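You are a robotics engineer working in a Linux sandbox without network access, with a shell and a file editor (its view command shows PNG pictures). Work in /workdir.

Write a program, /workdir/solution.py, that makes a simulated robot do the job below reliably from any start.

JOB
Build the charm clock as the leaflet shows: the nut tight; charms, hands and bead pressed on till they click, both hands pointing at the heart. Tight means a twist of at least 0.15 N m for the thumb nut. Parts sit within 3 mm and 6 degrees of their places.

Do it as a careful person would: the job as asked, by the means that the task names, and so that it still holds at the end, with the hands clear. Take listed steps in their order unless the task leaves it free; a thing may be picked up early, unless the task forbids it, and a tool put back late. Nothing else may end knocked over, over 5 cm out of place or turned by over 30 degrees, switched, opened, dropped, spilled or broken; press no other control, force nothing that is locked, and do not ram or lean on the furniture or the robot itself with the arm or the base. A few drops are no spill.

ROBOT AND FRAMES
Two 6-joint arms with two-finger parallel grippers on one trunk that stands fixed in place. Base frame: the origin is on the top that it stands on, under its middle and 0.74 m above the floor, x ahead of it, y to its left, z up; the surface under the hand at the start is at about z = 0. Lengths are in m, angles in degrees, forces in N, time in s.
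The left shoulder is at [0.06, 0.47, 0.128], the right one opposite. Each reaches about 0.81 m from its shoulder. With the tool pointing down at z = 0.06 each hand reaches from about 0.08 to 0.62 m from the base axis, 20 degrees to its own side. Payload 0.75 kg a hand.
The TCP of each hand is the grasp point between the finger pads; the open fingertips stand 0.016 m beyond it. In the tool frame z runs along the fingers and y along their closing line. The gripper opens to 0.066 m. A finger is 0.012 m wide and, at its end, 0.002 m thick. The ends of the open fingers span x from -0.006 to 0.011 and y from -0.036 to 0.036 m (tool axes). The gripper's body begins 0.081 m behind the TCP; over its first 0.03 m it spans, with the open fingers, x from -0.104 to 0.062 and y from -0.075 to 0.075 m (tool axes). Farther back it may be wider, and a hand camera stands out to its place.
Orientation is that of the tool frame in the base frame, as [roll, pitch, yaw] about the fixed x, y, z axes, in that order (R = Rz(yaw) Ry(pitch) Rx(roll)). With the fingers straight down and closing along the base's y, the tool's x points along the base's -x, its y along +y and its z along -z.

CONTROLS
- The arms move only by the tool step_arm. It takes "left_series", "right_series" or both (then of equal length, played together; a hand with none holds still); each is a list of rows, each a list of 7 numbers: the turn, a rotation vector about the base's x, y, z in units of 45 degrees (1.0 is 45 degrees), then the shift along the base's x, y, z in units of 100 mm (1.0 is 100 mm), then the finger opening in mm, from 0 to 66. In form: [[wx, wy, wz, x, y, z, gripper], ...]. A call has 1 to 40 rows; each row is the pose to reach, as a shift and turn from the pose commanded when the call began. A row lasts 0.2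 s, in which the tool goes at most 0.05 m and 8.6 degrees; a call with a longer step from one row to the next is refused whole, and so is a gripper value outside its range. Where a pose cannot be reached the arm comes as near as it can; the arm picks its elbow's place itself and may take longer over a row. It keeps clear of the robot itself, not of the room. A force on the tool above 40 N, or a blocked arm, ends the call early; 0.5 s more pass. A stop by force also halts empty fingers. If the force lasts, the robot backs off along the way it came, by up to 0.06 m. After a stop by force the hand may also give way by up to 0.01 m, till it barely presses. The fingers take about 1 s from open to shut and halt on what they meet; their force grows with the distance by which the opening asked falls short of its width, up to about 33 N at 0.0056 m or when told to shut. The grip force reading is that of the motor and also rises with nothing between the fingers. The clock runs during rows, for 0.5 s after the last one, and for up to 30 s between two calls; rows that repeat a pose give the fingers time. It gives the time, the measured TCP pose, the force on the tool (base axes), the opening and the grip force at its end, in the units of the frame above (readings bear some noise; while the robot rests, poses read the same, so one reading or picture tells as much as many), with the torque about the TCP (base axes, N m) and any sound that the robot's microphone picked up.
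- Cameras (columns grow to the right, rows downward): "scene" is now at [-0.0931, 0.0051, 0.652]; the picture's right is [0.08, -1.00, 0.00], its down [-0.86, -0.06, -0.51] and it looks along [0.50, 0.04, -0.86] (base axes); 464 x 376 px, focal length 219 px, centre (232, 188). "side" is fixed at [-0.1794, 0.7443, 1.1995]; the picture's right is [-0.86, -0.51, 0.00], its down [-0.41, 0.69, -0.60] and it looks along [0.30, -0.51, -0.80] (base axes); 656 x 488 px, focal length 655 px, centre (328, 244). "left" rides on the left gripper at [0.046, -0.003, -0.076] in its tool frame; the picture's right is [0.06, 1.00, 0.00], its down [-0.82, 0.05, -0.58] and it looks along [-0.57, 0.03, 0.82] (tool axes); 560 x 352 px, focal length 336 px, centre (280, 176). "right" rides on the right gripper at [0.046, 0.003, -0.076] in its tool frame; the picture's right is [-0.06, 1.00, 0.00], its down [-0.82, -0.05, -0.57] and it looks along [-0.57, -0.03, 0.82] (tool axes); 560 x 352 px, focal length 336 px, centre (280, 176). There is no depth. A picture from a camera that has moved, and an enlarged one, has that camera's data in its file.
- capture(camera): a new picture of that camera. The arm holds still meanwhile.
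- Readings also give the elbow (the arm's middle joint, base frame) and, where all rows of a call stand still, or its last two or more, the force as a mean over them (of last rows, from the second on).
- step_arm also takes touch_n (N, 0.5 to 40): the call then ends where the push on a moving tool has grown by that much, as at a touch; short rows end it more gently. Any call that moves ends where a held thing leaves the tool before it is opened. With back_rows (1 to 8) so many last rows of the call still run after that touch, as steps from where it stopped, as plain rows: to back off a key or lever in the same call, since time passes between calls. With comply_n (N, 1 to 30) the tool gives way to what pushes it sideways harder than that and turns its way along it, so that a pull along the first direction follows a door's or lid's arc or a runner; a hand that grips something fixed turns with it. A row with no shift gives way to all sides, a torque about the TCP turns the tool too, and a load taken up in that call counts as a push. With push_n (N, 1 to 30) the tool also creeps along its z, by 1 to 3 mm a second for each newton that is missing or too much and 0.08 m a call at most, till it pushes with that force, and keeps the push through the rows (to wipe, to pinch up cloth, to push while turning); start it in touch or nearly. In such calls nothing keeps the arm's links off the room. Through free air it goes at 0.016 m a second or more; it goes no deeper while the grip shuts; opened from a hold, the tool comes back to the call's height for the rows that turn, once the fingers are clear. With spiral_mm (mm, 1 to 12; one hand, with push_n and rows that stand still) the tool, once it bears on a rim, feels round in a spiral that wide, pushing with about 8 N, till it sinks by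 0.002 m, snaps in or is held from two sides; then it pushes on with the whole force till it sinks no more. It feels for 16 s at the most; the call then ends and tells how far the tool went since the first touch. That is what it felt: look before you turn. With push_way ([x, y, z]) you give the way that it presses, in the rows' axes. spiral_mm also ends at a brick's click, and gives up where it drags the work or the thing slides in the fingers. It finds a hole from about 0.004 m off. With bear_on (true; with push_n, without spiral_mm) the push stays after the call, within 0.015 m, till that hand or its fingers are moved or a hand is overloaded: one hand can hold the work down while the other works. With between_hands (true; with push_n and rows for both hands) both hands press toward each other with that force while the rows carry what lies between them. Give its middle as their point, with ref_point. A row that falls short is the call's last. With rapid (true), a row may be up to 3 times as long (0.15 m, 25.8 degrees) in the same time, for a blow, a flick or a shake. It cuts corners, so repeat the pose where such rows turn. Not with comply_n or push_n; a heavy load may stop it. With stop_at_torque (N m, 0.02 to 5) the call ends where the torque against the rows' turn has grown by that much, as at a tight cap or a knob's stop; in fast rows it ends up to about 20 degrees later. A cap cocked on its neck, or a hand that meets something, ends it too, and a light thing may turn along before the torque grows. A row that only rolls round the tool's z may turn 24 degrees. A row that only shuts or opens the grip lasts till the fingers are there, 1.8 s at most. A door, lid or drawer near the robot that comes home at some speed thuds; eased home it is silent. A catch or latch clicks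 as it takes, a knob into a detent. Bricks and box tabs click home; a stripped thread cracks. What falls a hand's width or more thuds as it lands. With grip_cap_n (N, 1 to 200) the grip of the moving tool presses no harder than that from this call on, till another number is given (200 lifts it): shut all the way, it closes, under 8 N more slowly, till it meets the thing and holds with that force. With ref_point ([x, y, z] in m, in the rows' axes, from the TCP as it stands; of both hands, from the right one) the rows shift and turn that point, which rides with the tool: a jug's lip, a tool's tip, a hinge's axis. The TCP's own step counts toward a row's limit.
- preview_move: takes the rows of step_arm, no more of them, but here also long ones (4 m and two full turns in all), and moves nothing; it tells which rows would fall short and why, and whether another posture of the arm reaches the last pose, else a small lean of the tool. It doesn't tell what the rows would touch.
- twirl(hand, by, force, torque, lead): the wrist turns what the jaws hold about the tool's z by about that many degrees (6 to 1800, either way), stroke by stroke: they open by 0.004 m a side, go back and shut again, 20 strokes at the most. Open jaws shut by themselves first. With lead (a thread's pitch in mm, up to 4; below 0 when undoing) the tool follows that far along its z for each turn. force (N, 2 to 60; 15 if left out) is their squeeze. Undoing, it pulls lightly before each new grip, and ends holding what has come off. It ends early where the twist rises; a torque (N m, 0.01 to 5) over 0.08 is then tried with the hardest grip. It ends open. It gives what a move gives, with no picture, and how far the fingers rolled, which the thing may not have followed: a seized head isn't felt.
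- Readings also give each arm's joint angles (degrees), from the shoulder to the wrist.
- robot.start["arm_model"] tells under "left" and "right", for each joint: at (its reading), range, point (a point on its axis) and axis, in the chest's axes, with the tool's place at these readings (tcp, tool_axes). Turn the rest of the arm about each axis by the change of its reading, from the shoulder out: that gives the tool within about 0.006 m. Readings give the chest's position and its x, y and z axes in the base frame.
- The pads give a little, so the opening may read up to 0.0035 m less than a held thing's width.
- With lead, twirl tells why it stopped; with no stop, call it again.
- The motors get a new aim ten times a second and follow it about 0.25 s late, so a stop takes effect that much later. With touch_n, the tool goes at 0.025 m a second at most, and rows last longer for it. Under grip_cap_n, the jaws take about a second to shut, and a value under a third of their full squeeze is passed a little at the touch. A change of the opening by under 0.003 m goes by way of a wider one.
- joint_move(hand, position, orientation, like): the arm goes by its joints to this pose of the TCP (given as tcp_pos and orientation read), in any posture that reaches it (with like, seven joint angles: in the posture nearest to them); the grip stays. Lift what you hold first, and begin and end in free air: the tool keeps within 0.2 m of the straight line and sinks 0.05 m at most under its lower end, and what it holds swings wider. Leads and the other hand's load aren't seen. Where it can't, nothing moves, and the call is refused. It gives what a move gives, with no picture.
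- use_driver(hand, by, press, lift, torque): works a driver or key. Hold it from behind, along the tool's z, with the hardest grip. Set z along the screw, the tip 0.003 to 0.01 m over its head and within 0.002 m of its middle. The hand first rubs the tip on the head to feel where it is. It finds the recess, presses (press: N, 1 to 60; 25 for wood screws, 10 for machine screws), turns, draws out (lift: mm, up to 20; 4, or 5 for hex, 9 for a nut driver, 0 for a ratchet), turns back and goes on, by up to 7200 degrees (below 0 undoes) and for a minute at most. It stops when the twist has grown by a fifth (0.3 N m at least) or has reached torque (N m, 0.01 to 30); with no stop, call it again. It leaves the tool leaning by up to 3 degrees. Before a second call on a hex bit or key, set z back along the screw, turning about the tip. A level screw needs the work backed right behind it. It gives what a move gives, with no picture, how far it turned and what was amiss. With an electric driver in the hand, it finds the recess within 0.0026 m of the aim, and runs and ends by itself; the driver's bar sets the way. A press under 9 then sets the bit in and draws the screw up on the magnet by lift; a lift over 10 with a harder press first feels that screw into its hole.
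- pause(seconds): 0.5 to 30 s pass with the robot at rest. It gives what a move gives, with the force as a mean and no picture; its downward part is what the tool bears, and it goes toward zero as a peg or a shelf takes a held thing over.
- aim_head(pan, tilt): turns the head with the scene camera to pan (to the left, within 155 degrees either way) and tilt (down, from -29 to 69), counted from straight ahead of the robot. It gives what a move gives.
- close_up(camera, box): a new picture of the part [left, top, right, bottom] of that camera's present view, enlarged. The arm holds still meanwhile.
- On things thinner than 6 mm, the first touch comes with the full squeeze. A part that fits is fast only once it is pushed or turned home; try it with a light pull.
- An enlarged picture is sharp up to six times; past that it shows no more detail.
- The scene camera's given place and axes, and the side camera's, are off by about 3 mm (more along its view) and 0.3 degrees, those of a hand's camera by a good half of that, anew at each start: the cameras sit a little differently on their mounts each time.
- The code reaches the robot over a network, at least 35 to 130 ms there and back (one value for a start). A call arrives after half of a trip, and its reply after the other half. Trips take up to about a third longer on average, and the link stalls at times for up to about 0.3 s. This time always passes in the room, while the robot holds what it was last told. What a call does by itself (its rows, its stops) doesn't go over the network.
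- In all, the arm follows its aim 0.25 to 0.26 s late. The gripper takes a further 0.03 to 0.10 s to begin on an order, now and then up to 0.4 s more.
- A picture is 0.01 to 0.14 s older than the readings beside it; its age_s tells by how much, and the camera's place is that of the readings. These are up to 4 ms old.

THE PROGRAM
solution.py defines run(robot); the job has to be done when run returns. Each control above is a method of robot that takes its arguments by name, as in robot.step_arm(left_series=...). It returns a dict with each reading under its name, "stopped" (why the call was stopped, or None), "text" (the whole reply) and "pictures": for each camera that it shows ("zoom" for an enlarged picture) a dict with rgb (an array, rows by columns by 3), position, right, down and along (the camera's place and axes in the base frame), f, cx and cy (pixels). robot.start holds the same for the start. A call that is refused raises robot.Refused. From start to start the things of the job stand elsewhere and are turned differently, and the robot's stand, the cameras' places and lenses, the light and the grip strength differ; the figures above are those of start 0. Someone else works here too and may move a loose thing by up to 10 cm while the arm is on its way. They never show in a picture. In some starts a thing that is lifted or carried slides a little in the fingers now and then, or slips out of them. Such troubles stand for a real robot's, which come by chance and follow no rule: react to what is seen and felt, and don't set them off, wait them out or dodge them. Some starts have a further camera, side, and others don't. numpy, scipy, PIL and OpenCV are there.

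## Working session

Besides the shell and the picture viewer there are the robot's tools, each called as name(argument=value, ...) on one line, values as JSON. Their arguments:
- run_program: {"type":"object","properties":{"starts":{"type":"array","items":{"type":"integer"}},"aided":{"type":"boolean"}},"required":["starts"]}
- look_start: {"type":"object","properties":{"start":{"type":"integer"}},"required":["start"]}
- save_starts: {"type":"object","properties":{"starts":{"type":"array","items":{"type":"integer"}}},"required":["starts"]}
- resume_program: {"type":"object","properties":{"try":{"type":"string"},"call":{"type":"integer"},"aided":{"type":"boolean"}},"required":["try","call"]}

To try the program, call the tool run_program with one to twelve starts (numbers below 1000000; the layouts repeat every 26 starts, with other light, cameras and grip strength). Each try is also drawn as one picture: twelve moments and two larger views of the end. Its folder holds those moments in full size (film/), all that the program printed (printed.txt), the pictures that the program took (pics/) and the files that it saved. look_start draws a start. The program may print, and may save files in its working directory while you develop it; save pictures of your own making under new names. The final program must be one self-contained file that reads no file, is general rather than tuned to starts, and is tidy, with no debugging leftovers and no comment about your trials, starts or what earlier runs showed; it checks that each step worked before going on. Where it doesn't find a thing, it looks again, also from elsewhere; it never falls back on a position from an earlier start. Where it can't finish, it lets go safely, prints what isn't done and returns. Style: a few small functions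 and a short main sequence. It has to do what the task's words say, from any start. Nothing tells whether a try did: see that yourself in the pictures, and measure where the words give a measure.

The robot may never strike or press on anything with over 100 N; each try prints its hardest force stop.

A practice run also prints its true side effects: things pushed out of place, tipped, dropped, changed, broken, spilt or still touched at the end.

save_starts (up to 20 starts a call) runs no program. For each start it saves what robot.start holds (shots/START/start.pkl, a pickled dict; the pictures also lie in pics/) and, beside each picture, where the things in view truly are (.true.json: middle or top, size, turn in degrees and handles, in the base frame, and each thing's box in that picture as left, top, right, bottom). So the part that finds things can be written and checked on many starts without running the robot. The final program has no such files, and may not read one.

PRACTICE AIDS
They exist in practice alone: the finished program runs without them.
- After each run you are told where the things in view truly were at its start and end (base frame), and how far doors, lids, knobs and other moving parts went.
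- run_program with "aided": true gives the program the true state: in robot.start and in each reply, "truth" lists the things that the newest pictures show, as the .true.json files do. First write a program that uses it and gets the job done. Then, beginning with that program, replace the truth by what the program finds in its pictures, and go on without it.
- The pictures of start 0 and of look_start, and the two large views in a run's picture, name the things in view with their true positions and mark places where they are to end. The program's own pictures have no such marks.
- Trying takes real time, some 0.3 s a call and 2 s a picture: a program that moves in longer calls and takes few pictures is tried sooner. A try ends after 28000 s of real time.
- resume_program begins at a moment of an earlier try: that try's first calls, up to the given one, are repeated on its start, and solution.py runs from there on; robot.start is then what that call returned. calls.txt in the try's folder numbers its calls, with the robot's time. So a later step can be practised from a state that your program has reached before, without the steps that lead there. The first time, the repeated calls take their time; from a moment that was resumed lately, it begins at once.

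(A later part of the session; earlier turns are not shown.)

```bash
cd /workdir && sed -n 990,1400p dev/clock.py
```

```text
# The leaflet's steps in their order: each part and its place on the clock.
CHARMS = [("heart", 12), ("star", 3), ("star", 6), ("star", 9),
          *(("blue flower", hour) for hour in (1, 4, 7, 10)), *(("pink flower", hour) for hour in (2, 5, 8, 11))]
STEPS = [*(Step(kind, kind, level(0, 0, z * MM)) for kind, z in (("dial", 24), ("nut", 40))),
         *(Step(f"{kind} at {hour}", kind, hour_place(hour, 30 * MM)) for kind, hour in CHARMS),
         *(Step(kind, kind, level(0, 0, z * MM)) for kind, z in (("hour hand", 49), ("minute hand", 58), ("bead", 67)))]
TILES = [(0.47, 0.45), (0.47, 0.0), (0.47, -0.45), (0.14, 0.34), (0.14, 0.0), (0.14, -0.34)]


class Bench:
    """The robot's arms and head, the clock with the steps done so far, and the loose parts."""

    def __init__(self, robot):
        self.link = Link(robot)
        self.head, self.arms = Head(self.link), [Arm(self.link, side) for side in ("right", "left")]
        self.clock, self.leaflet, self.clutter, self.dial_origin = None, None, None, None
        self.done, self.nut_started, self.strokes = [], False, 0
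        self.loose, self.tumbled, self.doubted, self.trued = {}, set(), collections.Counter(), set()

    @property
    def left_to_do(self):
        return [step for step in STEPS if step not in self.done]

    def clock_model(self):
        return [SHELL, NOTCH_PIN, *SPINDLE, *(solid.at(step.place) for step in self.done for solid in MODELS[step.kind])]

    def obstacles(self, but=None):
        found = [[*self.clock[:2, 3], radius * MM, top * MM] for radius, top in ((100, 26), (18, 40), (8, 76))]
        found += [[*(self.clock @ hour_place(hour, 0))[:2, 3], 3 * MM, 33 * MM] for hour in range(12)]
        things = [(step.kind, self.clock @ step.place) for step in self.done[1:]]
        things += [(kind, T) for kind, poses in self.loose.items() for T in poses if T is not but]
        return np.array(found + [post for kind, T in things for post in posts(kind, T)])

    def nearest_arm(self, T):
        return min(self.arms, key=lambda arm: arm.distance(T))

    def route(self, arm, goal):
        """The way up, across and down to goal, clear of the clock, the leaflet, the robot's trunk and the arm's own foot."""
        start, ends = arm.tool, []
        overhang = 0.13 if min(tilt_of(start), tilt_of(goal)) < 143.5 else arm.overhang
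        line = np.linspace(start[:2, 3], goal[:2, 3], 30)
        passing = 0 if self.clock is None else norm(line - self.clock[:2, 3], axis=1).min() - overhang
        height = 0.2 * overhang + (0.11 if passing < 0.055 else 0.078 if passing < 0.14 or not arm.load else 0.06)
        for T in (start, goal):
            over = arm.above(T, max(height - T[2, 3], 0))
            out = nudged(over, (over[:3, 3] - arm.shoulder) * [1, 1, 0] * max(0.22 / arm.distance(over) - 1, 0))
            x = max(out[0, 3], 0.15)
            if self.leaflet is not None:
                x = min(x, out[0, 3] - carry(inv(self.leaflet), out[:3, 3])[0] - 0.06 - overhang)
            stops = [T, over, out, nudged(out, (x - out[0, 3], 0, 0))]
            ends.append([stop for last, stop in zip(stops, stops[1:]) if norm(gap(stop, last)[0]) > 5 * MM])
        return [*ends[0], *ends[1][::-1], goal]

    def travel(self, arm, goal, opening=None):
        if not arm.move(*self.route(arm, goal), opening=opening, step=0.025 if arm.load else 0.04):
            raise Trouble(f"the {arm.load.kind} slipped out" if arm.load and arm.width < 8 * MM else "the arm was stopped")

    def park(self, *arms):
        for arm in arms or self.arms:
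            if norm(gap(arm.home, arm.tool)[0]) > 0.04:
                self.travel(arm, arm.home)

    def hover(self, arm, point, height, aside=0):
        """Takes the hand camera over that point, or as near as the arm reaches, facing away from the shoulder or aside."""
        heading = bearing(point[:2] - arm.shoulder[:2]) + aside
        toward = point[:2] - polar(0.05, heading) - arm.shoulder[:2]
        point = arm.shoulder[:2] + polar(np.clip(norm(toward), 0.2, 0.54), bearing(toward))
        self.travel(arm, pose(pointing(heading, 0 if aside else 10), (*point, height)), opening=0.066)
        return arm.look()

    def use(self, arm):
        """Clears the way for that arm; before its first work it learns its lean from the clock."""
        self.park(*(other for other in self.arms if other is not arm))
        if arm.side not in self.trued and self.done:
            self.see_clock(arm, self.hover(arm, self.clock[:3, 3], 0.16), 0.03)
            self.trued.add(arm.side)

    def see_clock(self, arm, view, reach):
        """Fits the clock in a hand camera's view. Since it stands level, any slant is the arm's lean."""
        T, share = match_clock(view, self.clock_model(), self.clock, reach)
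        if share < 0.7:
            T, share = match_clock(view, self.clock_model(), self.clock, 0.03)
        if share < 0.6 or tilt_of(T) > 10 or abs(T[2, 3]) > 0.025:
            raise Trouble("the clock is not where it was")
        before = arm.tool
        arm.lean = arm.lean + turn([0, 0, -arm.azimuth(before)]) @ righting(T)
        self.clock = arm.tool @ inv(before) @ T

    def follow_clock(self, view):
        """Small corrections from close by, where the fingers hide most of the pegs."""
        T, share = fit([view], self.clock_model(), self.clock, 0.002, [0.002, 0.002, 0.001, 0.1, 0.1, 0.2])
        if share > 0.6:
            self.clock = level(*T[:3, 3], yaw_of(T))

    def find_big(self, kind, z=0.0):
        """The case or the dial, by the head camera. Until the dial is seated, it may lean steeply on something."""
        leans = [(0, 0, 0), *((*polar(24, a), 0) for a in range(0, 360, 30) if not self.done)]
        fitted = [solid.at(inv(STEPS[0].place) @ step.place) for step in self.done[2:] for solid in MODELS[step.kind]]
        for pan in (0, 30, -30):
            whole = self.head.aim(pan)
            whole.blockers = [(LEAFLET, self.leaflet)] * (self.leaflet is not None)
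            for patch in round_patches(whole, kind, z, 3):
                view = self.head.look(patch[:3, 3], 0.31)
                T, share = find_case(view, patch) if kind == "case" else max(
                    (find_dial(view, nudged(patch, degrees=lean), fitted) for lean in leans), key=lambda f: f[1])
                if share > 0.7:
                    return T
        raise Trouble(f"the {kind} was not found")

    def find_clock(self):
        self.park()
        if self.leaflet is None:
            self.leaflet = find_leaflet(self.head.aim())
        T = self.find_big("dial", 0.024) if self.done else self.find_big("case")
        self.clock, self.loose = level(*T[:2, 3], 0 if self.done else T[2, 3], yaw_of(T)), {}

    def table_views(self):
        """Ever more pictures in which a loose part may show, each with the height at which it would lie."""
        clock = [(solid, self.clock) for solid in self.clock_model()] + [(LEAFLET, self.leaflet)] * (self.leaflet is not None)
        on_clock = [pair for pair in clock if pair[0].middle[2] > 0.031]
        for pan in (0, 35, -35):
            self.head.aim(pan)
            views = [self.head.look(turn([0, 0, pan]) @ (x, y, 0), 0.37 + 0.38 * x, clock) for x, y in TILES]
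            self.clutter = self.clutter if pan else find_clutter(views)
            yield [(view, 0.0) for view in views]
            if not pan:
                yield [(self.head.look(self.clock[:3, 3], 0.26, on_clock), 0.03)]
        for arm in self.arms:
            for x, y in ((0.25, 0.3), (0.45, 0.3), (0.45, 0.05), (0.22, 0.05)):
                view = self.hover(arm, np.array([x, y * np.sign(arm.shoulder[1])]), 0.2)
                view.blockers += clock
                yield [(view, 0.0)]
            self.park(arm)

    def survey(self, needed):
        """Looks for all the loose parts, and goes on looking until there is one of the needed kind."""
        self.park()
        wanted = collections.Counter(step.kind for step in self.left_to_do if step.kind != "nut" or not self.nut_started)
        wanted -= collections.Counter(arm.load.kind for arm in self.arms if arm.load)
        self.loose = {kind: [] for kind in wanted}
        for views in self.table_views():
            missing = [kind for kind in wanted if len(self.loose[kind]) < wanted[kind]]
            found = [(score, kind, T) for kind in missing for view, z in views
                     for T, score in spot(view, kind, z, kind in self.tumbled)]
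            for score, kind, T in sorted(found, key=lambda f: -f[0]):
                taken = any(norm(T[:2, 3] - other[:2, 3]) < 0.014 for poses in self.loose.values() for other in poses)
                if taken or len(self.loose[kind]) == wanted[kind]:
                    continue
                if len(views) > 1 and (score < 0.66 or "hand" in kind):
                    T, score = recognise(self.head.look(T[:3, 3], 0.2), kind, T, kind in self.tumbled)
                if score > 0.6:
                    self.loose[kind].append(T)
            if needed is None or self.loose[needed]:
                return
        raise Trouble(f"no loose {needed} was found")

    def crowding(self, points, radius):
        """How badly things on the table reach into that radius round these points."""
        return 3 * (max(0, radius - self.clutter.query(points[:, :2])[0].min(initial=1)) / (5 * MM)) ** 2

    def free_spots(self, kind, arms, near):
        """Places on the table, beginning with the bare ones where these arms work with ease."""
        radius, obstacles = max(0.04, OVERHANG.get(kind, 0) + 0.005), self.obstacles()

        def cost(T):
            taken = room(T[None, :3, 3], obstacles + [0, 0, 0, 1], self.leaflet) < radius + 0.01
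            taken |= norm(T[:2, 3] - self.clock[:2, 3]) < 0.165
            reach = sum(max(0, abs(arm.distance(T) - 0.4) - 0.1) ** 2 for arm in arms) / 0.06 ** 2
            return self.crowding(T[None, :3, 3], radius) + HOPELESS * taken + reach + 3 * norm(T[:2, 3] - near[:2, 3])

        return sorted((level(x, y) for x in np.arange(0.15, 0.46, 0.025) for y in np.arange(-0.4, 0.41, 0.025)), key=cost)


# ---------------------------------------------------------------- taking and putting

def sight(view, kind, near, reach):
    """The pose of a part that lies still within reach of where it is expected."""
    model, period = MODELS[kind], LOOKS[kind][3]
    if kind == "dial":
        T, _ = max((slide(view, model, nudged(near, degrees=a * UP), reach) for a in (-6, -3, 0, 3, 6)), key=lambda f: f[1])
        T, share = fit([view], model, T, 0.005, [0.02, 0.02, 0.02, 5, 5, 5])
    else:
        yaws = range(0, period if period and reach > 0.01 and tilt_of(near) < 45 else 1, 12)
        slack = [0.01, 0.01, 0.003, 1, 1, 10 if period or 45 < tilt_of(near) < 135 else 0.01]
        starts = sorted((slide(view, model, near @ level(0, 0, 0, wrap(a, period or 1)), reach) for a in yaws), key=lambda f: -f[1])
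        starts = [pose(S[:3, :3], view.on_level(view.project(S[:3, 3]), near[2, 3])) for S, _ in starts[:3]]
        T, share = max((fit([view], model, S, 0.003, slack) for S in starts), key=lambda f: f[1])
        share *= resemblance(view, kind, T, strict=False) > (0.5 if reach > 0.01 else 0.25)
    if share < 0.55 and kind == "nut" and view.mend_glare():
        return sight(view, kind, near, reach)
    if share < 0.55:
        raise Trouble(f"the {kind} is not where it was")
    return T


def get_around(arm, plan, T):
    """Lowers the open fingers around the part at T, correcting by the camera and by where they touch the table. Gives its pose."""
    arm.settle(arm.above(T @ plan.grip, 0.015 if tilt_of(T) < 45 else 0.02), within=2 * MM, above=5 * MM, below=8 * MM, tries=2)
    floor = None
    for attempt in range(6):
        view = arm.look()
        T = sight(view, plan.kind, T, 0.005)
        tips, foot = min(carry(arm.tool, finger.rings[1])[:, 2].min() for finger in fingers(arm.width)), lowest(plan.kind, T)[2]
        if arm.push > 4.5 and 0 < tips - foot < 12 * MM and plan.kind != "dial":
            floor = tips
        if floor is not None:
            ray = middle(plan.kind, T) - view.pose[:3, 3]
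            T = nudged(T, ray / ray[2] * (floor - foot))
        shift, turned = gap(T @ plan.grip, arm.tool)
        front, side, _ = np.abs(shift * [1, 1, 0] @ arm.tool[:3, :3]) / MM
        if front < 1.5 + attempt / 4 and side < 2 and -shift[2] / MM < 1.5 + attempt / 2 and norm(turned) < 4 and arm.push < 8:
            return T
        if arm.push > 4.5:
            arm.rise(0.018)
        arm.settle(T @ plan.grip)
    raise Trouble(f"the fingers did not get around the {plan.kind}")


def viewpoint(arm, grasp):
    """The pose from which the hand camera shows a part before it is gripped."""
    return nudged(arm.above(grasp, 0.036), 0.006 * grasp[:3, 0] * [1, 1, 0] * (arm.distance(grasp) > 0.15))


def pick_up(bench, plan):
    """Takes the part as planned; or, if it lies turned another way, notes that and leaves it. Tells which."""
    arm, kind, grasp = plan.arm, plan.kind, plan.part @ plan.grip
    bench.use(arm)
    bench.travel(arm, viewpoint(arm, grasp), opening=plan.width + 14 * MM)
    T = sight(arm.look(), kind, plan.part, 0.025)
    if norm(gap(T, plan.part)[1]) > 15:
        plan.part[:] = moved_like(plan.part, T)
        return False
    T = get_around(arm, plan, T)
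    held = inv(arm.tool) @ T
    arm.grip(0)
    if not -5 * MM < arm.width - plan.width < 2 * MM:
        raise Trouble(f"the {kind} is not between the fingers")
    arm.load = plan
    arm.held = arm.taken = nudged(held, (0, inv(plan.grip)[1, 3] - held[1, 3], 0))
    bench.loose[kind] = [T for T in bench.loose[kind] if T is not plan.part]
    return True


def see_held(arm, whole):
    """Finds where the part now sits between the fingers. The small bead takes an enlarged picture."""
    kind, taken = arm.load.kind, arm.tool @ arm.taken
    if arm.width < 8 * MM:
        raise Trouble(f"the {kind} slipped out")
    model, spin = MODELS[kind], bool(LOOKS[kind][3])
    view = arm.look(middle(kind, taken), 3) if kind == "bead" else whole
    found = [fit([view], model, arm.tool @ arm.held, 0.0015, [0.002, 0.002, 0.0005, 0.7, 0.7, 0.01 + 5 * spin], taken)]
    if found[0][1] < 0.7:
        pads = arm.tool @ PADS
        starts = [slide(view, model, pads @ pose(turn([0, pivot, 0])) @ inv(pads) @ taken @ level(0, 0, 0, yaw), 0.006)
                  for pivot in range(-80, 81, 20) for yaw in (0, -18, 18, 36, -36)[:1 + 4 * spin]]
        found += [fit([view], model, T, 0.002, [0.003, 0.003, 0.003, 8, 8, 0.01 + 8 * spin])
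                  for T, _ in sorted(starts, key=lambda f: -f[1])[:5]]
        found += [fit([view], model, slide(view, model, taken, 0.006)[0], 0.002, [0.003, 0.003, 0.001, 0.7, 0.7, 0.01 + 8 * spin])]
    T, share = max(found, key=lambda f: f[1] - min(tilt_of(inv(taken) @ f[0]) / 50, 0.25))
    if share > 0.5:
        arm.held = inv(arm.tool) @ T
    if share <= 0.5 or norm(gap(T, taken)[1]) > 15:
        raise Trouble(f"the {kind} has turned between the fingers")
    whole.blockers += [(solid, T) for solid in model]
    whole.mask = None


def lower(arm, T, force):
    """Lowers the held part toward T until it clicks or bears with that force."""
    for _ in range(25):
        shift, turned = gap(arm.holding_at(T), arm.tool)
        step = np.r_[shift[:2] * 0.6 * (arm.push < 6), -3.5 * MM]
        if not arm.move(nudged(arm.tool, step)) or arm.push > force or shift[2] > 4 * MM:
            return


def above_seat(bench, arm, place):
    return gap(arm.tool @ arm.held, bench.clock @ place)[0][2]


def line_up(bench, arm, place):
    """Takes the held part to just above the tip of its peg or of the spindle."""
    tip = 6 * MM if norm(place[:2, 3]) > 0.01 else 74 * MM - place[2, 3]
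    bench.travel(arm, arm.holding_at(bench.clock @ place, max(tip + 0.03, 0.05)))
    view, clicks = arm.look(), bench.link.clicks
    see_held(arm, view)
    bench.see_clock(arm, view, 0.012)
    for attempt in range(4):
        arm.settle(arm.holding_at(bench.clock @ place, tip + 5 * MM), above=3 * MM, below=4 * MM)
        if bench.link.clicks != clicks:
            return
        view = arm.look()
        see_held(arm, view)
        bench.follow_clock(view)
        shift, turned = gap(bench.clock @ place, arm.tool @ arm.held)
        if -shift[2] < tip + 11 * MM and norm(shift[:2]) < 1.8 * MM and norm(turned) < 3:
            return


def toppled(kind, T):
    """Where a part comes to lie that is let go at T."""
    pivot = level(*lowest(kind, T))
    return T if tilt_of(T) > 80 else pivot @ pose(turn(righting(T))) @ inv(pivot) @ T


def swing_down(kind, T, tool):
    """The tool's way that lowers the hub of a hand which stands on its tip at T; the hub turns between the pads."""
    if "hand" not in kind or not 45 < tilt_of(T) < 80:
        return []
    tip, pads = lowest(kind, T), tool @ PADS
    swings = np.outer(np.linspace(0, tilt_of(T) - 10, 5)[1:], T[:3, 1])
    return [nudged(pads, (turn(-swing) - np.eye(3)) @ (pads[:3, 3] - tip), 0.55 * swing) @ inv(PADS) for swing in swings]


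def set_down(bench, arm, T):
    kind = arm.load.kind
    bench.travel(arm, arm.holding_at(T, 0.02))
    lower(arm, T, 5)
    T = moved_like(T, arm.tool @ arm.held)
    arm.move(*swing_down(kind, T, T @ inv(arm.held)), step=0.01)
    bench.loose.setdefault(kind, []).append(toppled(kind, T))
    arm.let_go(14 * MM)


def reachable(bench, arm, T, room):
    """Whether the arm gets down to T, with that much room toward the robot's own body."""
    body = min((arm.shoulder, np.zeros(3)), key=lambda point: norm(point[:2] - T[:2, 3]))
    inward = (body - T[:3, 3]) * [1, 1, 0]
    return arm.can_reach(*bench.route(arm, viewpoint(arm, T)), nudged(T, room * (inward / norm(inward) - 0.5 * UP)))


def all_plans(bench, kind, parts, goal):
    obstacles = bench.obstacles()
    return sorted((plan for part in parts for arm in bench.arms for plan in plans(arm, kind, part, goal, obstacles, bench.leaflet)
                   if plan.cost < HOPELESS), key=lambda plan: plan.cost)


def first_feasible(bench, candidates, room):
    known = {}
    for plan in candidates:
        arm, ends = plan.arm, (plan.part @ plan.grip, plan.goal @ level(0, 0, 0, plan.spin) @ plan.grip)
        keys = [(arm.side, *T.round(4).flat) for T in ends]
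        for key, T in zip(keys, ends):
            if key not in known and all(known.get(other, True) for other in keys):
                bench.park(*(other for other in bench.arms if other is not arm))
                known[key] = reachable(bench, arm, T, room)
        if all(known.get(key) for key in keys):
            return plan


def relay_plan(bench, kind, goal, room):
    """The first leg of a way by a free spot, where the part is gripped anew. Its cost is that of both legs."""
    part = min(bench.loose[kind], key=lambda T: norm(T[:2, 3] - goal[:2, 3]))
    spot, candidates = bench.free_spots(kind, [bench.nearest_arm(T) for T in (part, goal)], goal)[0], []
    for yaw in range(0, LOOKS[kind][3] or 1, 45):
        stop = spot @ level(0, 0, 0, yaw)
        for onward in all_plans(bench, kind, [stop], goal)[:1]:
            candidates += [replace(plan, cost=plan.cost + onward.cost + DETOUR) for plan in all_plans(bench, kind, [part], stop)]
    return first_feasible(bench, sorted(candidates, key=lambda plan: plan.cost), room)


def best_plan(bench, kind, goal):
    for room in (10 * MM, 2 * MM):
        found = [first_feasible(bench, all_plans(bench, kind, bench.loose[kind], goal), room)]
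        if kind != "dial" and (found[0] is None or found[0].cost > 2 * DETOUR):
            found.append(relay_plan(bench, kind, goal, room))
        if any(found):
            return min(filter(None, found), key=lambda plan: plan.cost)
    raise Trouble(f"the {kind} is out of reach")


def inspect(bench, kind, part):
    """Looks closely, from two sides, how a part lies."""
    arm, place, sightings = bench.nearest_arm(part), place_of(kind, part), []
    bench.use(arm)
    for aside in np.array([1, -1]) * (45 if arm.distance(part) > 0.25 else 135):
        view = bench.hover(arm, place[:3, 3], place[2, 3] + 0.055, aside)
        near = [P for P in round_patches(view, kind, place[2, 3], 5) if norm(gap(P, place)[0]) < 0.03]
        T, _ = max((how_it_lies(kind, (view, P)) for P in [place, *near[:2]]),
                   key=lambda f: f[1] - 5 * norm(middle(kind, f[0])[:2] - place[:2, 3]))
        sightings.append((view if "hand" in kind else arm.look(middle(kind, T), 2.5), place_of(kind, T)))
    T, score = how_it_lies(kind, *sightings)
    if score < 0.5:
        raise Trouble(f"the {kind} is not where it was")
    if kind == "nut" and T[:3, 2] @ part[:3, 2] < -0.3:
        T = T @ NUT_OVER
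    return nudged(T, (place[2, 3] - lowest(kind, T)[2]) * UP)


def tipping_plans(bench, arm, kind, part):
    """Ways of taking a tumbled part to a free spot: tipped there toward upright, or else laid to suit that."""
    pitch = 90 if tilt_of(part) < 135 else ON_HEAD[kind]
    tilt, tipped = (-25, 25) if pitch == 90 else (-38, 68 if "hand" in kind else 92)
    edges = [edge for edge in EDGES[kind] if pitch > 90 or part[2, :2] @ polar(1, edge) < -0.98]
    edges = [0] if pitch > 90 and "hand" in kind else edges
    obstacles, points = bench.obstacles(but=part), gripper_points(0.04)

    def cost(T):
        body = carry(T, points[points[:, 2] < -0.04])
        low = body[body[:, 2] < 0.04]
        sagging = bool(len(low)) * abs(np.cos(np.radians(arm.roll(T))))
        return awkwardness(arm, T, points, obstacles, bench.leaflet) + bench.crowding(low, 0.018) + sagging

    ways = [(0, edge, tumbled_grip(kind, pitch, edge, 0, tilt), tipped) for edge in edges]
    ways += [(3 * DETOUR, edge, tumbled_grip(kind, pitch, edge, heading, slant), pitch)
             for edge in edges for heading in (0, 180) for slant in (0, 20, -20)]
    ways = sorted(((extra + cost(part @ grip), edge, grip, then) for extra, edge, grip, then in ways), key=lambda way: way[0])
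    spots = bench.free_spots(kind, [arm], part)[:30:2]
    for taking, edge, grip, then in ways[:4]:
        for place in (spot @ level(0, 0, 0, yaw) for spot in spots for yaw in ALL_ROUND if taking < HOPELESS):
```

```bash
cd /workdir && sed -n 1400,1750p dev/clock.py
```

```text
        for place in (spot @ level(0, 0, 0, yaw) for spot in spots for yaw in ALL_ROUND if taking < HOPELESS):
            goal = lying(kind, place, then, edge)
            onward = (then == pitch) * cost(goal @ tumbled_grip(kind, pitch, edge, 0, tilt))
            onward += sum(cost(T) for T in swing_down(kind, goal, goal @ grip)[-1:])
            turning = abs(arm.roll(goal @ grip) - arm.roll(part @ grip)) / 200
            yield Plan(taking + cost(goal @ grip) + onward + turning, arm, kind, part, goal, grip, 0)


def set_upright(bench, kind, part):
    """Tips a part that lies on its head onto its edge, and one on its edge onto its foot."""
    for _ in range(7):
        part[:] = inspect(bench, kind, part)
        if tilt_of(part) < 45:
            part[:] = level(*part[:3, 3], yaw_of(part))
            return
        candidates = [plan for arm in bench.arms for plan in tipping_plans(bench, arm, kind, part) if plan.cost < HOPELESS]
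        plan = first_feasible(bench, sorted(candidates, key=lambda plan: plan.cost), 5 * MM)
        if plan is None:
            raise Trouble(f"the tumbled {kind} is out of reach")
        if pick_up(bench, plan):
            set_down(bench, plan.arm, plan.goal)
            part = bench.loose[kind][-1]
    raise Trouble(f"the {kind} could not be set upright")


def fetch(bench, kind, goal):
    """Picks up a part of that kind, with a grip that also suits its goal. Gives the arm."""
    if not bench.loose.get(kind):
        bench.survey(kind)
    if kind in bench.tumbled:
        for part in list(bench.loose[kind]):
            set_upright(bench, kind, part)
        bench.tumbled.remove(kind)
    for _ in range(5):
        plan = best_plan(bench, kind, goal)
        if pick_up(bench, plan):
            if plan.goal is goal:
                return plan.arm
            set_down(bench, plan.arm, plan.goal @ level(0, 0, 0, plan.spin))
    raise Trouble(f"no good grip on the {kind} was found")


# ---------------------------------------------------------------- the steps

def watch_dial(bench, arm):
    """Finds where the dial sits between the fingers, by the head camera."""
    body = prism("", box(-104, 66, -78, 78), [(-200, 1), (-60, 1)], spacing=50)
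    T = arm.tool @ arm.held
    view = bench.head.look(T[:3, 3], 0.3, [(solid, arm.tool) for solid in (body, *fingers(arm.width))])
    arm.held = inv(arm.tool) @ sight(view, "dial", T, 0.015)


def steer_dial(bench, arm, seat, height, within):
    """Corrects the dial until it hangs that high over its seat, or bears on the spindle."""
    for _ in range(4):
        watch_dial(bench, arm)
        shift, turned = gap(seat, arm.tool @ arm.held)
        if arm.push > 10 or norm(shift[:2]) < within and norm(turned) < 0.8 and -shift[2] < height + 4 * MM:
            return
        arm.settle(arm.holding_at(seat, height), within=0.7 * MM, above=2 * MM, slant=0.5)


def pin_shows(bench, dial):
    """Whether the case's pin stands in the dial's notch."""
    pin, *beside = (carry(dial, np.c_[polar(np.arange(93, 98) * MM, a), np.full(5, 7 * MM)]) for a in (0, 6, -6))
    view = bench.head.look(pin[2], 0.1)
    return min(contrast(view, "brass", pin, side).mean() for side in beside) > 0.2


def seat_dial(bench, step):
    bench.loose = {"dial": [bench.find_big("dial", 0.004)]}
    seat = bench.clock @ step.place
    if bench.dial_origin is None:
        bench.dial_origin = bench.loose["dial"][0]
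    arm = fetch(bench, "dial", seat)
    bench.travel(arm, arm.holding_at(seat, 0.075))
    for height, within in ((0.057, 3 * MM), (0.056, 1.0 * MM), (0.014, 1.5 * MM)):
        arm.unload()
        steer_dial(bench, arm, seat, height, within)
    lower(arm, seat, 10)
    if above_seat(bench, arm, step.place) > 15 * MM:
        arm.feel_in()
    if above_seat(bench, arm, step.place) > 15 * MM:
        raise Trouble("the dial did not go down the spindle")
    arm.unload()
    nearest = bench.nearest_arm(seat)
    if nearest.distance(seat) > 0.56:
        toward = (nearest.shoulder - seat[:3, 3]) * [1, 1, 0] / nearest.distance(seat)
        arm.move(nudged(arm.tool, toward * min(nearest.distance(seat) - 0.55, 0.04)), step=0.008)
    arm.let_go()
    bench.park()
    dial = bench.find_big("dial", 0.024)
    bench.clock = level(*dial[:2, 3], 0, yaw_of(dial))
    if not pin_shows(bench, dial):
        raise Trouble("the notch missed the pin")


def start_nut(bench, step):
    tumbled, arm = "nut" in bench.tumbled, fetch(bench, "nut", bench.clock @ step.place)
    place = step.place @ level(0, 0, 0, arm.load.spin)
    line_up(bench, arm, place)
    lower(arm, bench.clock @ place, 7)
    if above_seat(bench, arm, place) > 7 * MM:
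        arm.feel_in()
    if above_seat(bench, arm, place) > 14 * MM:
        raise Trouble("the nut did not go down the spindle")
    if tumbled and above_seat(bench, arm, place) < 1.5 * MM:
        arm.held, arm.load.part = arm.held @ NUT_OVER, arm.load.part @ NUT_OVER
        raise Trouble("the nut met no thread and has to be turned over")
    arm.let_go()
    bench.nut_started = True


def round_nut(bench, arm):
    """Sets the open fingers round the nut, on its axis and clear of the dial's boss, with the wrist wound back."""
    low, high = 42.5 * MM, max(51.5 - bench.strokes, 47) * MM
    arm.twirl(arm.roll(arm.tool) - 162)
    for attempt in range(8):
        bench.see_clock(arm, arm.look(), 0.01)
        goal = pose(pointing(arm.azimuth(arm.tool) + 162), carry(bench.clock, (high + 15.6 * MM) * UP)) @ level(-MM, 0)
        shift, turned = gap(goal, arm.tool)
        if norm(shift[:2]) < (2 + attempt / 5) * MM and 0 < shift[2] < high - low and norm(turned[:2]) < 1.5:
            return
        arm.settle(nudged(goal, -2 * MM * UP), within=1.5 * MM, above=2 * MM, below=high - low - 2 * MM, slant=1.0)
    raise Trouble("the fingers did not get round the nut")


def bear_down(arm):
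    """Presses the clock to the table, so that it does not turn along. Tells how far the command sank."""
    for depth in (6, 9, 12, 15):
        arm.move(nudged(arm.tool, -(6 if depth == 6 else 3) * MM * UP))
        if arm.push > 9:
            break
    return depth * MM


def stroke(arm):
    """Turns the gripped nut as far as the wrist goes or the nut lets it, and opens. Tells the twist that it took."""
    depth, twist = bear_down(arm), 0.0
    if not arm.twirl(324, stop_at_torque=0.1):
        depth = bear_down(arm)
        for _ in range(5):
            if twist < 0.32 and arm.roll(arm.tool) > -166:
                arm.twirl(5)
                twist = max(twist, arm.twist)
    arm.move(nudged(arm.tool, 6 * MM * UP))
    arm.move(nudged(arm.tool, (depth - 3 * MM) * UP), opening=0.046)
    return twist


def fasten_nut(bench, step):
    """Runs the nut down its thread, stroke by stroke, until the twist is well over 0.15 N m."""
    if not bench.nut_started:
        start_nut(bench, step)
    arm = min(bench.arms, key=lambda arm: max(arm.distance(bench.clock), 0.53) + 0.001 * (arm.tool[2, 3] > 0.2))
    bench.use(arm)
    above = nudged(bench.clock @ pose(pointing(0)), 0.095 * UP)
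    bench.travel(arm, pose(pointing(arm.azimuth(above) + arm.roll(arm.tool)), above[:3, 3]), opening=0.046)
    for _ in range(12):
        round_nut(bench, arm)
        arm.grip(0)
        bench.strokes += 1
        if not 0.018 < arm.width < 0.026:
            raise Trouble("the nut is not between the fingers")
        if stroke(arm) >= 0.24:
            return arm.rise(0.04)
    raise Trouble("the nut did not get tight")


def check_aim(bench, arm, step):
    """Looks whether a hand that has clicked on points at the heart. If not, it is eased off again."""
    model = MODELS[step.kind]
    arm.release()
    view = arm.look()
    view.blockers += [(solid, arm.tool @ arm.held) for solid in model]
    bench.see_clock(arm, view, 0.008)
    view, place = arm.look(), bench.clock @ step.place
    T, _ = max((slide(view, model, place @ level(0, 0, 0, a), 0.001) for a in range(-20, 21, 4)), key=lambda f: f[1])
    T, share = fit([view], model, T, 0.002, [0.001, 0.001, 0.0002, 0.1, 0.1, 5])
    off = yaw_of(inv(place) @ T)
    if abs(off) > 5 and share > 0.6:
        arm.grip(0)
        for _ in range(5):
            if not arm.move(place @ level(0, 0, 0, -9 * np.sign(off)) @ inv(place) @ arm.tool):
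                break
        raise Trouble(f"the {step.kind} was {off:.0f} degrees off the heart")


def press_home(bench, arm, place, clicked):
    """Sets the held part on its peg and presses until it has clicked, feeling for the hole if need be."""
    for width in (3, 4, 5):
        if not clicked():
            arm.unload()
            line_up(bench, arm, place)
        if not clicked():
            lower(arm, bench.clock @ place, 7)
        if not clicked():
            arm.feel_in(width)
        if not clicked():
            lower(arm, bench.clock @ place, 14)


def press_fit(bench, step):
    """Presses a charm, a hand or the bead on until it clicks."""
    clicked = bench.link.listen()
    arm = fetch(bench, step.kind, bench.clock @ step.place)
    place = step.place @ level(0, 0, 0, arm.load.spin)
    if clicked() and norm(gap(bench.clock @ place, arm.tool @ arm.held)[1]) > 3.5:
        arm.rise(0.03)  # It lay askew on its peg and clicked under the grip.
    press_home(bench, arm, place, clicked)
    if not clicked():
        raise Trouble(f"the {step.name} did not click")
    if arm.push < 7:
        arm.move(nudged(arm.tool, -3.5 * MM * UP))
    if "hand" in step.kind:
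        check_aim(bench, arm, step)
    spare = room(carry(arm.tool, gripper_points(arm.width)), bench.obstacles(), bench.leaflet)
    arm.let_go(np.clip(2 * spare - 6 * MM, 7 * MM, 14 * MM))
    if not clicked():
        raise Trouble(f"the {step.name} popped off again")


# ---------------------------------------------------------------- the whole job

def likeness_in_place(bench):
    """How well each part that was pressed on shows in its place, by the head camera."""
    view, scores = bench.head.look(bench.clock[:3, 3] + 0.03 * UP, 0.24), {}
    for step in bench.done[2:]:
        view.blockers = [(solid, bench.clock @ other.place) for other in bench.done
                         if other.place[2, 3] > step.place[2, 3] for solid in MODELS[other.kind]]
        view.mask = None
        scores[step] = resemblance(view, step.kind, slide(view, MODELS[step.kind], bench.clock @ step.place, 0.002)[0])
    return scores


def recount(bench, last):
    """Brings the steps done into line with the clicks and pops that were heard.

    A part that popped is missing from its place or else lies loose on it, most likely near the last step's.
    """
    popped = len(bench.done[2:]) - bench.link.clicks
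    if popped < 0:
        bench.done += bench.left_to_do[:1]
    if popped > 0:
        scores = likeness_in_place(bench)
        suspects = sorted(scores, key=lambda step: (scores[step] > 0.45, bench.doubted[step], step is last,
                                                    norm(gap(step.place, last.place)[0])))
        bench.doubted.update(suspects[:popped])
        bench.done = [step for step in bench.done if step not in suspects[:popped]]


def look_in_place(bench, step):
    """Notes whether the step's part already lies on its peg or on the spindle."""
    place = bench.clock @ step.place
    view = bench.head.look(place[:3, 3], 0.14)
    if step.kind == "nut":
        T = slide(view, MODELS["nut"], nudged(place, 4 * MM * UP), 0.004)[0]
        bench.nut_started = resemblance(view, "nut", T, strict=False) > 0.5
    elif step.kind != "dial":
        T, score = identify(view, step.kind, place)
        if score > 0.55:
            bench.loose[step.kind] = [level(*place[:3, 3], yaw_of(T))]


def put_aside(bench, arm):
    """Lays the held part on a bare place."""
    if arm.load.kind == "dial":
        return set_down(bench, arm, bench.dial_origin)
    bench.survey(None)
    spot = bench.free_spots(arm.load.kind, [arm], arm.load.part)[0]
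    stance = inv(place_of(arm.load.kind, arm.load.part)) @ arm.load.part
    set_down(bench, arm, min((spot @ level(0, 0, 0, yaw) @ stance for yaw in ALL_ROUND),
                             key=lambda T: strain(arm, arm.holding_at(T)) + abs(arm.roll(arm.holding_at(T))) / 300))


def uncover_case(bench):
    """Takes a dial that lies unseated on the case back to where it first lay."""
    bench.park()
    dial = bench.find_big("dial", 0.025)
    if norm(gap(dial, bench.clock)[0][:2]) < 0.195:
        bench.loose = {"dial": [dial]}
        put_aside(bench, fetch(bench, "dial", bench.dial_origin))


def take_stock(bench, last):
    """Frees the hands, finds the clock anew and sees how far the job has got."""
    for arm in bench.arms:
        arm.unload()
        if not arm.opening and (arm.load is None or arm.width < 8 * MM):
            arm.let_go()
    if not bench.done and bench.dial_origin is not None and not any(arm.load for arm in bench.arms):
        uncover_case(bench)
    bench.find_clock()
    recount(bench, last)
    for arm in bench.arms:
        if arm.load:
            put_aside(bench, arm)
    bench.park()
    if bench.left_to_do:
        look_in_place(bench, bench.left_to_do[0])


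def build(bench):
    """Works through the leaflet; after a trouble it takes stock and tries again."""
    tries, unsure, step = collections.Counter(), True, STEPS[0]
    while (bench.left_to_do or unsure) and tries[step] < 10:
        try:
            if unsure:
                take_stock(bench, step)
                unsure = False
                continue
            step = bench.left_to_do[0]
            {"dial": seat_dial, "nut": fasten_nut}.get(step.kind, press_fit)(bench, step)
            bench.done.append(step)
            unsure = step.kind in ("nut", "bead") or len(bench.done[2:]) > bench.link.clicks
        except Trouble as trouble:
            print(f"{step.name}: {trouble}")
            bench.tumbled |= {step.kind} & EDGES.keys()
            for arm in bench.arms:
                arm.mishaps.append(arm.tool)
            unsure = True
        tries[step] += 1


def withdraw(bench):
    """Puts back what is still in the fingers and takes the hands clear."""
    for arm in bench.arms:
        with contextlib.suppress(Trouble):
            if arm.load:
                set_down(bench, arm, arm.load.part)
        with contextlib.suppress(Trouble):
            if not arm.opening:
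                arm.let_go()
            bench.park(arm)


def run(robot):
    bench = Bench(robot)
    with contextlib.suppress(Trouble):
        bench.park()
        for arm in bench.arms:
            arm.find_fingers()
    build(bench)
    withdraw(bench)
    left = [step.name for step in bench.left_to_do]
    print("Not done: " + ", ".join(left) if left else "The clock is built.")
```

```bash
cd /workdir && cat > dev/lint.py <<'E'
import ast,re,sys,collections
src=open('/workdir/dev/clock.py').read()
tree=ast.parse(src)
names=collections.Counter(re.findall(r'[A-Za-z_][A-Za-z_0-9]*',src))
for n in ast.walk(tree):
    if isinstance(n,(ast.FunctionDef,ast.ClassDef)) and names[n.name]<2 and not n.name.startswith('__'): print('unused def',n.name)
    if isinstance(n,ast.Attribute) and isinstance(n.ctx,ast.Store) and names[n.attr]<2: print('unused attr',n.attr)
    if isinstance(n,(ast.Import,ast.ImportFrom)):
        for a in n.names:
            if names[a.asname or a.name]<2: print('unused import',a.name)
for n in tree.body:
    if isinstance(n,ast.Assign):
        for t in ast.walk(n):
            if isinstance(t,ast.Name) and isinstance(t.ctx,ast.Store) and names[t.id]<2: print('unused const',t.id)
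for f in ast.walk(tree):
    if isinstance(f,ast.FunctionDef):
        st={x.id for x in ast.walk(f) if isinstance(x,ast.Name) and isinstance(x.ctx,ast.Store)}|{a.arg for a in f.args.args}
        ld={x.id for x in ast.walk(f) if isinstance(x,ast.Name) and isinstance(x.ctx,ast.Load)}
        u=st-ld-{'_','self'}
        if u: print('unused local',f.name,u)
        if f.end_lineno-f.lineno>28: print('long fn',f.name,f.end_lineno-f.lineno)
L=[(i+1,len(l)) for i,l in enumerate(src.split('\n')) if len(l)>120]
print(len(L),'long lines',L)
print('triple blanks',src.count('\n\n\n\n'))
E
python3 dev/lint.py; cat dev/rig.py | head -150; cat dev/full.py
```

```text
unused def run
long fn fit 34
unused local lower {'turned'}
unused local line_up {'attempt'}
35 long lines [(108, 121), (147, 122), (171, 121), (189, 124), (192, 132), (526, 121), (527, 128), (565, 123), (577, 130), (610, 123), (667, 126), (689, 122), (745, 123), (804, 124), (874, 123), (878, 130), (1015, 121), (1028, 125), (1046, 123), (1054, 123), (1109, 126), (1128, 121), (1161, 122), (1170, 124), (1175, 132), (1187, 131), (1188, 128), (1193, 128), (1201, 127), (1248, 131), (1302, 121), (1324, 130), (1348, 129), (1397, 126), (1415, 123)]
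triple blanks 1
"""dev harness: logging, overlays, checkpoints"""
import sys,pickle,os,time,traceback,functools
import numpy as np, cv2
import clock as C
from base import Log
from an import overlay
np.set_printoptions(precision=1, suppress=True, linewidth=200, floatmode='fixed')
R=None; T0=time.time(); fits=[]; OUT=None
def say(*a): print(f'[{R.n}|{R.last["t"]:.0f}s]',*a,file=OUT)
def P(T): return f'{T[:3,3]*1000} y{C.yaw_of(T):.1f} t{C.tilt_of(T):.1f}'
def flush():
    global fits
    if fits:
        v=fits[-1][0]; last={}
        for w,S,T,sh,n,pose in fits:
            if w is v: last[S[0].colour+str(len(S)>3)]=(S,v.pose@np.linalg.inv(pose)@T,sh,n)
        keep=v.blockers,v.mask; v.blockers=[b for b in v.blockers][:4]; v.mask=None
        im=overlay(v,[(S,T,(255,0,0) if len(S)>3 else (0,255,0)) for S,T,sh,n in last.values()],k=1.5)
        v.blockers,v.mask=keep
        cv2.putText(im,f'{fits[-1][4]} '+' '.join(f'{x[2]:.2f}' for x in last.values()),(4,20),0,0.7,(255,0,255),2)
        os.makedirs('ov',exist_ok=True); cv2.imwrite(f'ov/{fits[-1][4]:04d}.jpg',im[...,::-1])
    fits=[]
def hook(obj,name,after=None,before=None):
    f=getattr(obj,name)
    @functools.wraps(f)
    def g(*a,**k):
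        if before: before(*a,**k)
        try: r=f(*a,**k)
        except C.Trouble as e:
            say('!!',name,e); raise
        if after: after(r,*a,**k)
        return r
    setattr(obj,name,g)
def setup(robot):
    global R,OUT
    R=Log(robot); OUT=open('out.txt','w',buffering=1)
    def onfit(r,views,S,*a,**k):
        if fits and fits[-1][0] is not views[0]: flush()
        if R.log and R.log[-1][1] in('capture','close_up'): fits.append((views[0],S,r[0],r[1],R.n,views[0].pose.copy()))
    hook(C,'fit',onfit)
    st={}
    def bmove(arm,*g,**k): st['a']=arm.tool
    def onmove(r,arm,*g,**k):
        if not g: return
        n=arm.link.now; s,t=C.gap(g[-1],st['a']); s2,t2=C.gap(arm.tool,st['a'])
        ex=' '.join(str(n.get(k)) for k in ('heard','stopped',arm.side+' hand out of reach, approached as far as the arm can') if n.get(k))
        say(f'   {arm.side[0]} cmd{s*1000}{np.linalg.norm(t):.0f}° got{s2*1000} z{arm.tool[2,3]*1000:.1f} F{np.array(n[arm.side+"_wrist_force"])} Tz{arm.twist:.2f} w{arm.width*1000:.1f}',ex)
    hook(C.Arm,'move',onmove,bmove)
    hook(C.Arm,'twirl',lambda r,arm,a,**k:say(f'   twirl {a:.0f} roll {arm.roll(arm.tool):.1f} z{arm.tool[2,3]*1000:.1f} Fz{arm.push:.1f} Tz{arm.twist:.2f} w{arm.width*1000:.1f}','' if r else 'STOP',arm.link.now.get('heard') or ''))
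    hook(C.Arm,'can_reach',lambda r,arm,*g:r or say('  preview',arm.side,g[-1][:3,3]*1000,f"{C.heading_of(g[-1]):.0f}",R.log[-1][3]['text'][25:110]))
    hook(C,'sight',lambda r,v,kind,T,*a:say(' sight',kind,P(r),'d',C.gap(r,T)[0]*1000,f'share {fits[-1][3]:.2f}' if fits else ''))
    def bh(arm,*a): st['h']=arm.held
    hook(C,'see_held',lambda r,arm,v:say(' held',arm.load.kind,arm.held[:3,3]*1000,'d',C.gap(arm.held,st['h'])[0]*1000,C.gap(arm.held,st['h'])[1],f'share {fits[-1][3]:.2f}' if fits else '','SLID'*int(np.linalg.norm(C.gap(arm.held,st['h'])[0])>0.0025 or np.linalg.norm(C.gap(arm.held,st['h'])[1])>6)),bh)
    def bc(b,*a,**k): st['c']=b.clock
    hook(C.Bench,'see_clock',lambda r,b,arm,*a,**k:say(' clock',P(b.clock),'d',C.gap(b.clock,st['c'])[0]*1000,'lean',arm.lean,f'share {fits[-1][3]:.2f}' if fits else ''),bc)
    hook(C.Bench,'follow_clock',lambda r,b,*a,**k:say(' follow',P(b.clock),'d',C.gap(b.clock,st['c'])[0]*1000,f'share {fits[-1][3]:.2f}' if fits else ''),bc)
    hook(C.Bench,'find_clock',lambda r,b:say('find_clock',P(b.clock),'leaflet',None if b.leaflet is None else P(b.leaflet)))
    hook(C.Bench,'survey',lambda r,b,*a,**k:say('survey',{k:[(T[:2,3]*1000).round().astype(int).tolist() for T in v] for k,v in b.loose.items()}))
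    hook(C.Arm,'find_fingers',lambda r,a:say('mount',a.side,a.mount_error*1000,f'share {fits[-1][3]:.2f}'))
    hook(C,'pick_up',None,lambda b,p:say(f'PICK {p.kind} {p.arm.side} cost {p.cost:.1f} at {P(p.part)} heading {C.heading_of(p.part@p.grip):.0f} tilt {np.degrees(np.arcsin(p.grip[2,0])):.0f} spin {p.spin}'))
    def bl(arm,T,*a,**k): say(' lower from',C.gap(arm.holding_at(T),arm.tool)[0]*1000,C.gap(arm.holding_at(T),arm.tool)[1])
    hook(C,'lower',lambda r,arm,T,*a,**k:say(' lowered to',C.gap(arm.holding_at(T),arm.tool)[0]*1000,C.gap(arm.holding_at(T),arm.tool)[1],f'F{arm.push:.0f}'),bl)
    hook(C,'set_down',None,lambda b,arm,T:say('SET_DOWN',arm.load.kind,P(T)))
    hook(C,'pin_shows',lambda r,b,T:say('pin_shows',r,P(T)))
    hook(C,'stroke',lambda r,arm:say(f'stroke twist {r:.2f}'))
    hook(C,'take_stock',None,lambda b,*a:say('TAKE_STOCK clicks',b.link.clicks,'done',len(b.done)))
    def pre(b,step): say('STEP',step.name,f'real {time.time()-T0:.0f}s'); checkpoint(b,f'c{R.n}',quiet=True)
    for n in ('seat_dial','fasten_nut','press_fit'): hook(C,n,lambda r,b,step:say('DONE',step.name),pre)
    hook(C.Link,'call',lambda r,l,c,**k:(r.get('stopped') or r.get('heard') not in(None,'snap')) and c=='step_arm' and 'spiral_mm' not in k and 'torque grew' not in str(r.get('stopped')) and say('EVENT',r.get('heard'),r.get('stopped')))
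    seen=set()
    def tr(r,l,c,**k):
        for t in r.get('truth') or []:
            key=(t['name'],*np.round(np.array(t['centre'])*100),t['tilt']//10)
            if c=='close_up' and t['tilt']>12 and key not in seen and not any(a.load for a in st['b'].arms): seen.add(key); say('TILTED',t['name'],t['centre'],t['tilt'])
    hook(C.Link,'call',tr)
    hook(C.Bench,'park',None,lambda b,*a:st.__setitem__('b',b))
    def dump(view,model,near,reach):
        os.makedirs('mc',exist_ok=True)
        pickle.dump(dict(rgb=(view.rgb*255).round().astype(np.uint8),pose=view.pose,f=view.f,centre=view.centre,blockers=[(s.rings,s.convex,T) for s,T in view.blockers],done=[C.STEPS.index(s) for s in st['b'].done],near=near,reach=reach),open(f'mc/{R.n:04d}.pkl','wb'))
    hook(C,'match_clock',lambda r,*a:r[1]<0.85 and (say(f' match {r[1]:.2f}'),dump(*a)))
    return R
def checkpoint(b,name,quiet=False):
    r=b.link.robot; b.link.robot=None; keep=b.link.now,b.done
    b.link.now={k:v for k,v in b.link.now.items() if k!='pictures'}; b.done=[C.STEPS.index(s) for s in b.done]
    views=[v for v in (getattr(b.head,'whole',None),*(getattr(a,'seen',None) for a in b.arms)) if v is not None]
    store=[(v,v.rgb,v.maps,v.mask) for v in views]
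    for v in views: v.maps={}; v.mask=None; v.rgb=None
    os.makedirs('ck',exist_ok=True); pickle.dump(b,open(f'ck/{name}.pkl','wb')); b.link.robot=r; b.link.now,b.done=keep
    for v,*x in store[::-1]: v.rgb,v.maps,v.mask=x
    if not quiet: say('CHECKPOINT',name,'call',R.n,f'real {time.time()-T0:.0f}s')
def restore(path):
    b=pickle.load(open(path,'rb')); b.link.robot=R; b.done=[C.STEPS[i] for i in b.done]
    b.link.call('pause',seconds=0.5); return b
def truth(cam,*names,near=None):
    for t in R.capture(camera=cam).get('truth',[]):
        if t['name'] in names or near is not None and np.linalg.norm(np.array(t['centre'][:2])-near[:2])<0.015: say('  TRUTH',t['name'],np.array(t['centre'])*1000,t['yaw'],t['tilt'])
def guarded(f):
    def run(robot):
        setup(robot)
        try: f(R)
        except Exception: traceback.print_exc(file=OUT); traceback.print_exc(limit=-2,file=sys.stdout)
        flush(); R.save(); say(f'END real {time.time()-T0:.0f}s')
    return run
_setup=setup
def setup(robot):
    r=_setup(robot)
    hook(C.Arm,"feel_in",lambda r,arm,*a:say('SPIRAL',arm.link.now.get('heard'),str(arm.link.now.get('stopped'))[30:90]))
    def rel(r,arm,*a): say(' release',f'roll {arm.roll(arm.tool):.1f}')
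    hook(C.Arm,'release',rel)
    def aimed(r,b,arm,step):
        v,S,T=fits[-1][:3]; say('AIMED',step.kind,f'{C.yaw_of(C.inv(b.clock)@T):.1f} share {fits[-1][3]:.2f}')
    hook(C,'check_aim',aimed)
    def insp(r,b,kind,T):
        ts=[t for t in R.log[-1][3].get('truth') or [] if np.linalg.norm(np.array(t['centre'][:2])-r[:2,3])<0.035]
        say('INSPECT',kind,P(r),[(t['name'],t['yaw'],t['tilt']) for t in ts])
    hook(C,'inspect',insp)
    def hil(r,kind,*ss):
        if len(ss)<2: return
        views=[s[0] for s in ss]; place=[s[1] for s in ss]
        os.makedirs('hl',exist_ok=True); say(f' lies {r[1]:.2f}',P(r[0]))
        pickle.dump(dict(kind=kind,place=place,truth=R.log[-1][3].get('truth'),views=[dict(rgb=(v.rgb*255).round().astype(np.uint8),pose=v.pose,f=v.f,centre=v.centre,blockers=[(s.rings,s.convex,T) for s,T in v.blockers]) for v in views]),open(f'hl/{R.n:04d}_{len(os.listdir("hl"))}.pkl','wb'))
    hook(C,'how_it_lies',hil)
    hook(C,'look_in_place',lambda r,b,step:step.kind!='dial' and (b.nut_started if step.kind=='nut' else len(b.loose.get(step.kind,[]))==1) and say('INPLACE?',step.name))
    return r
from rig import *
@guarded
def run(robot):
    C.run(robot)
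```

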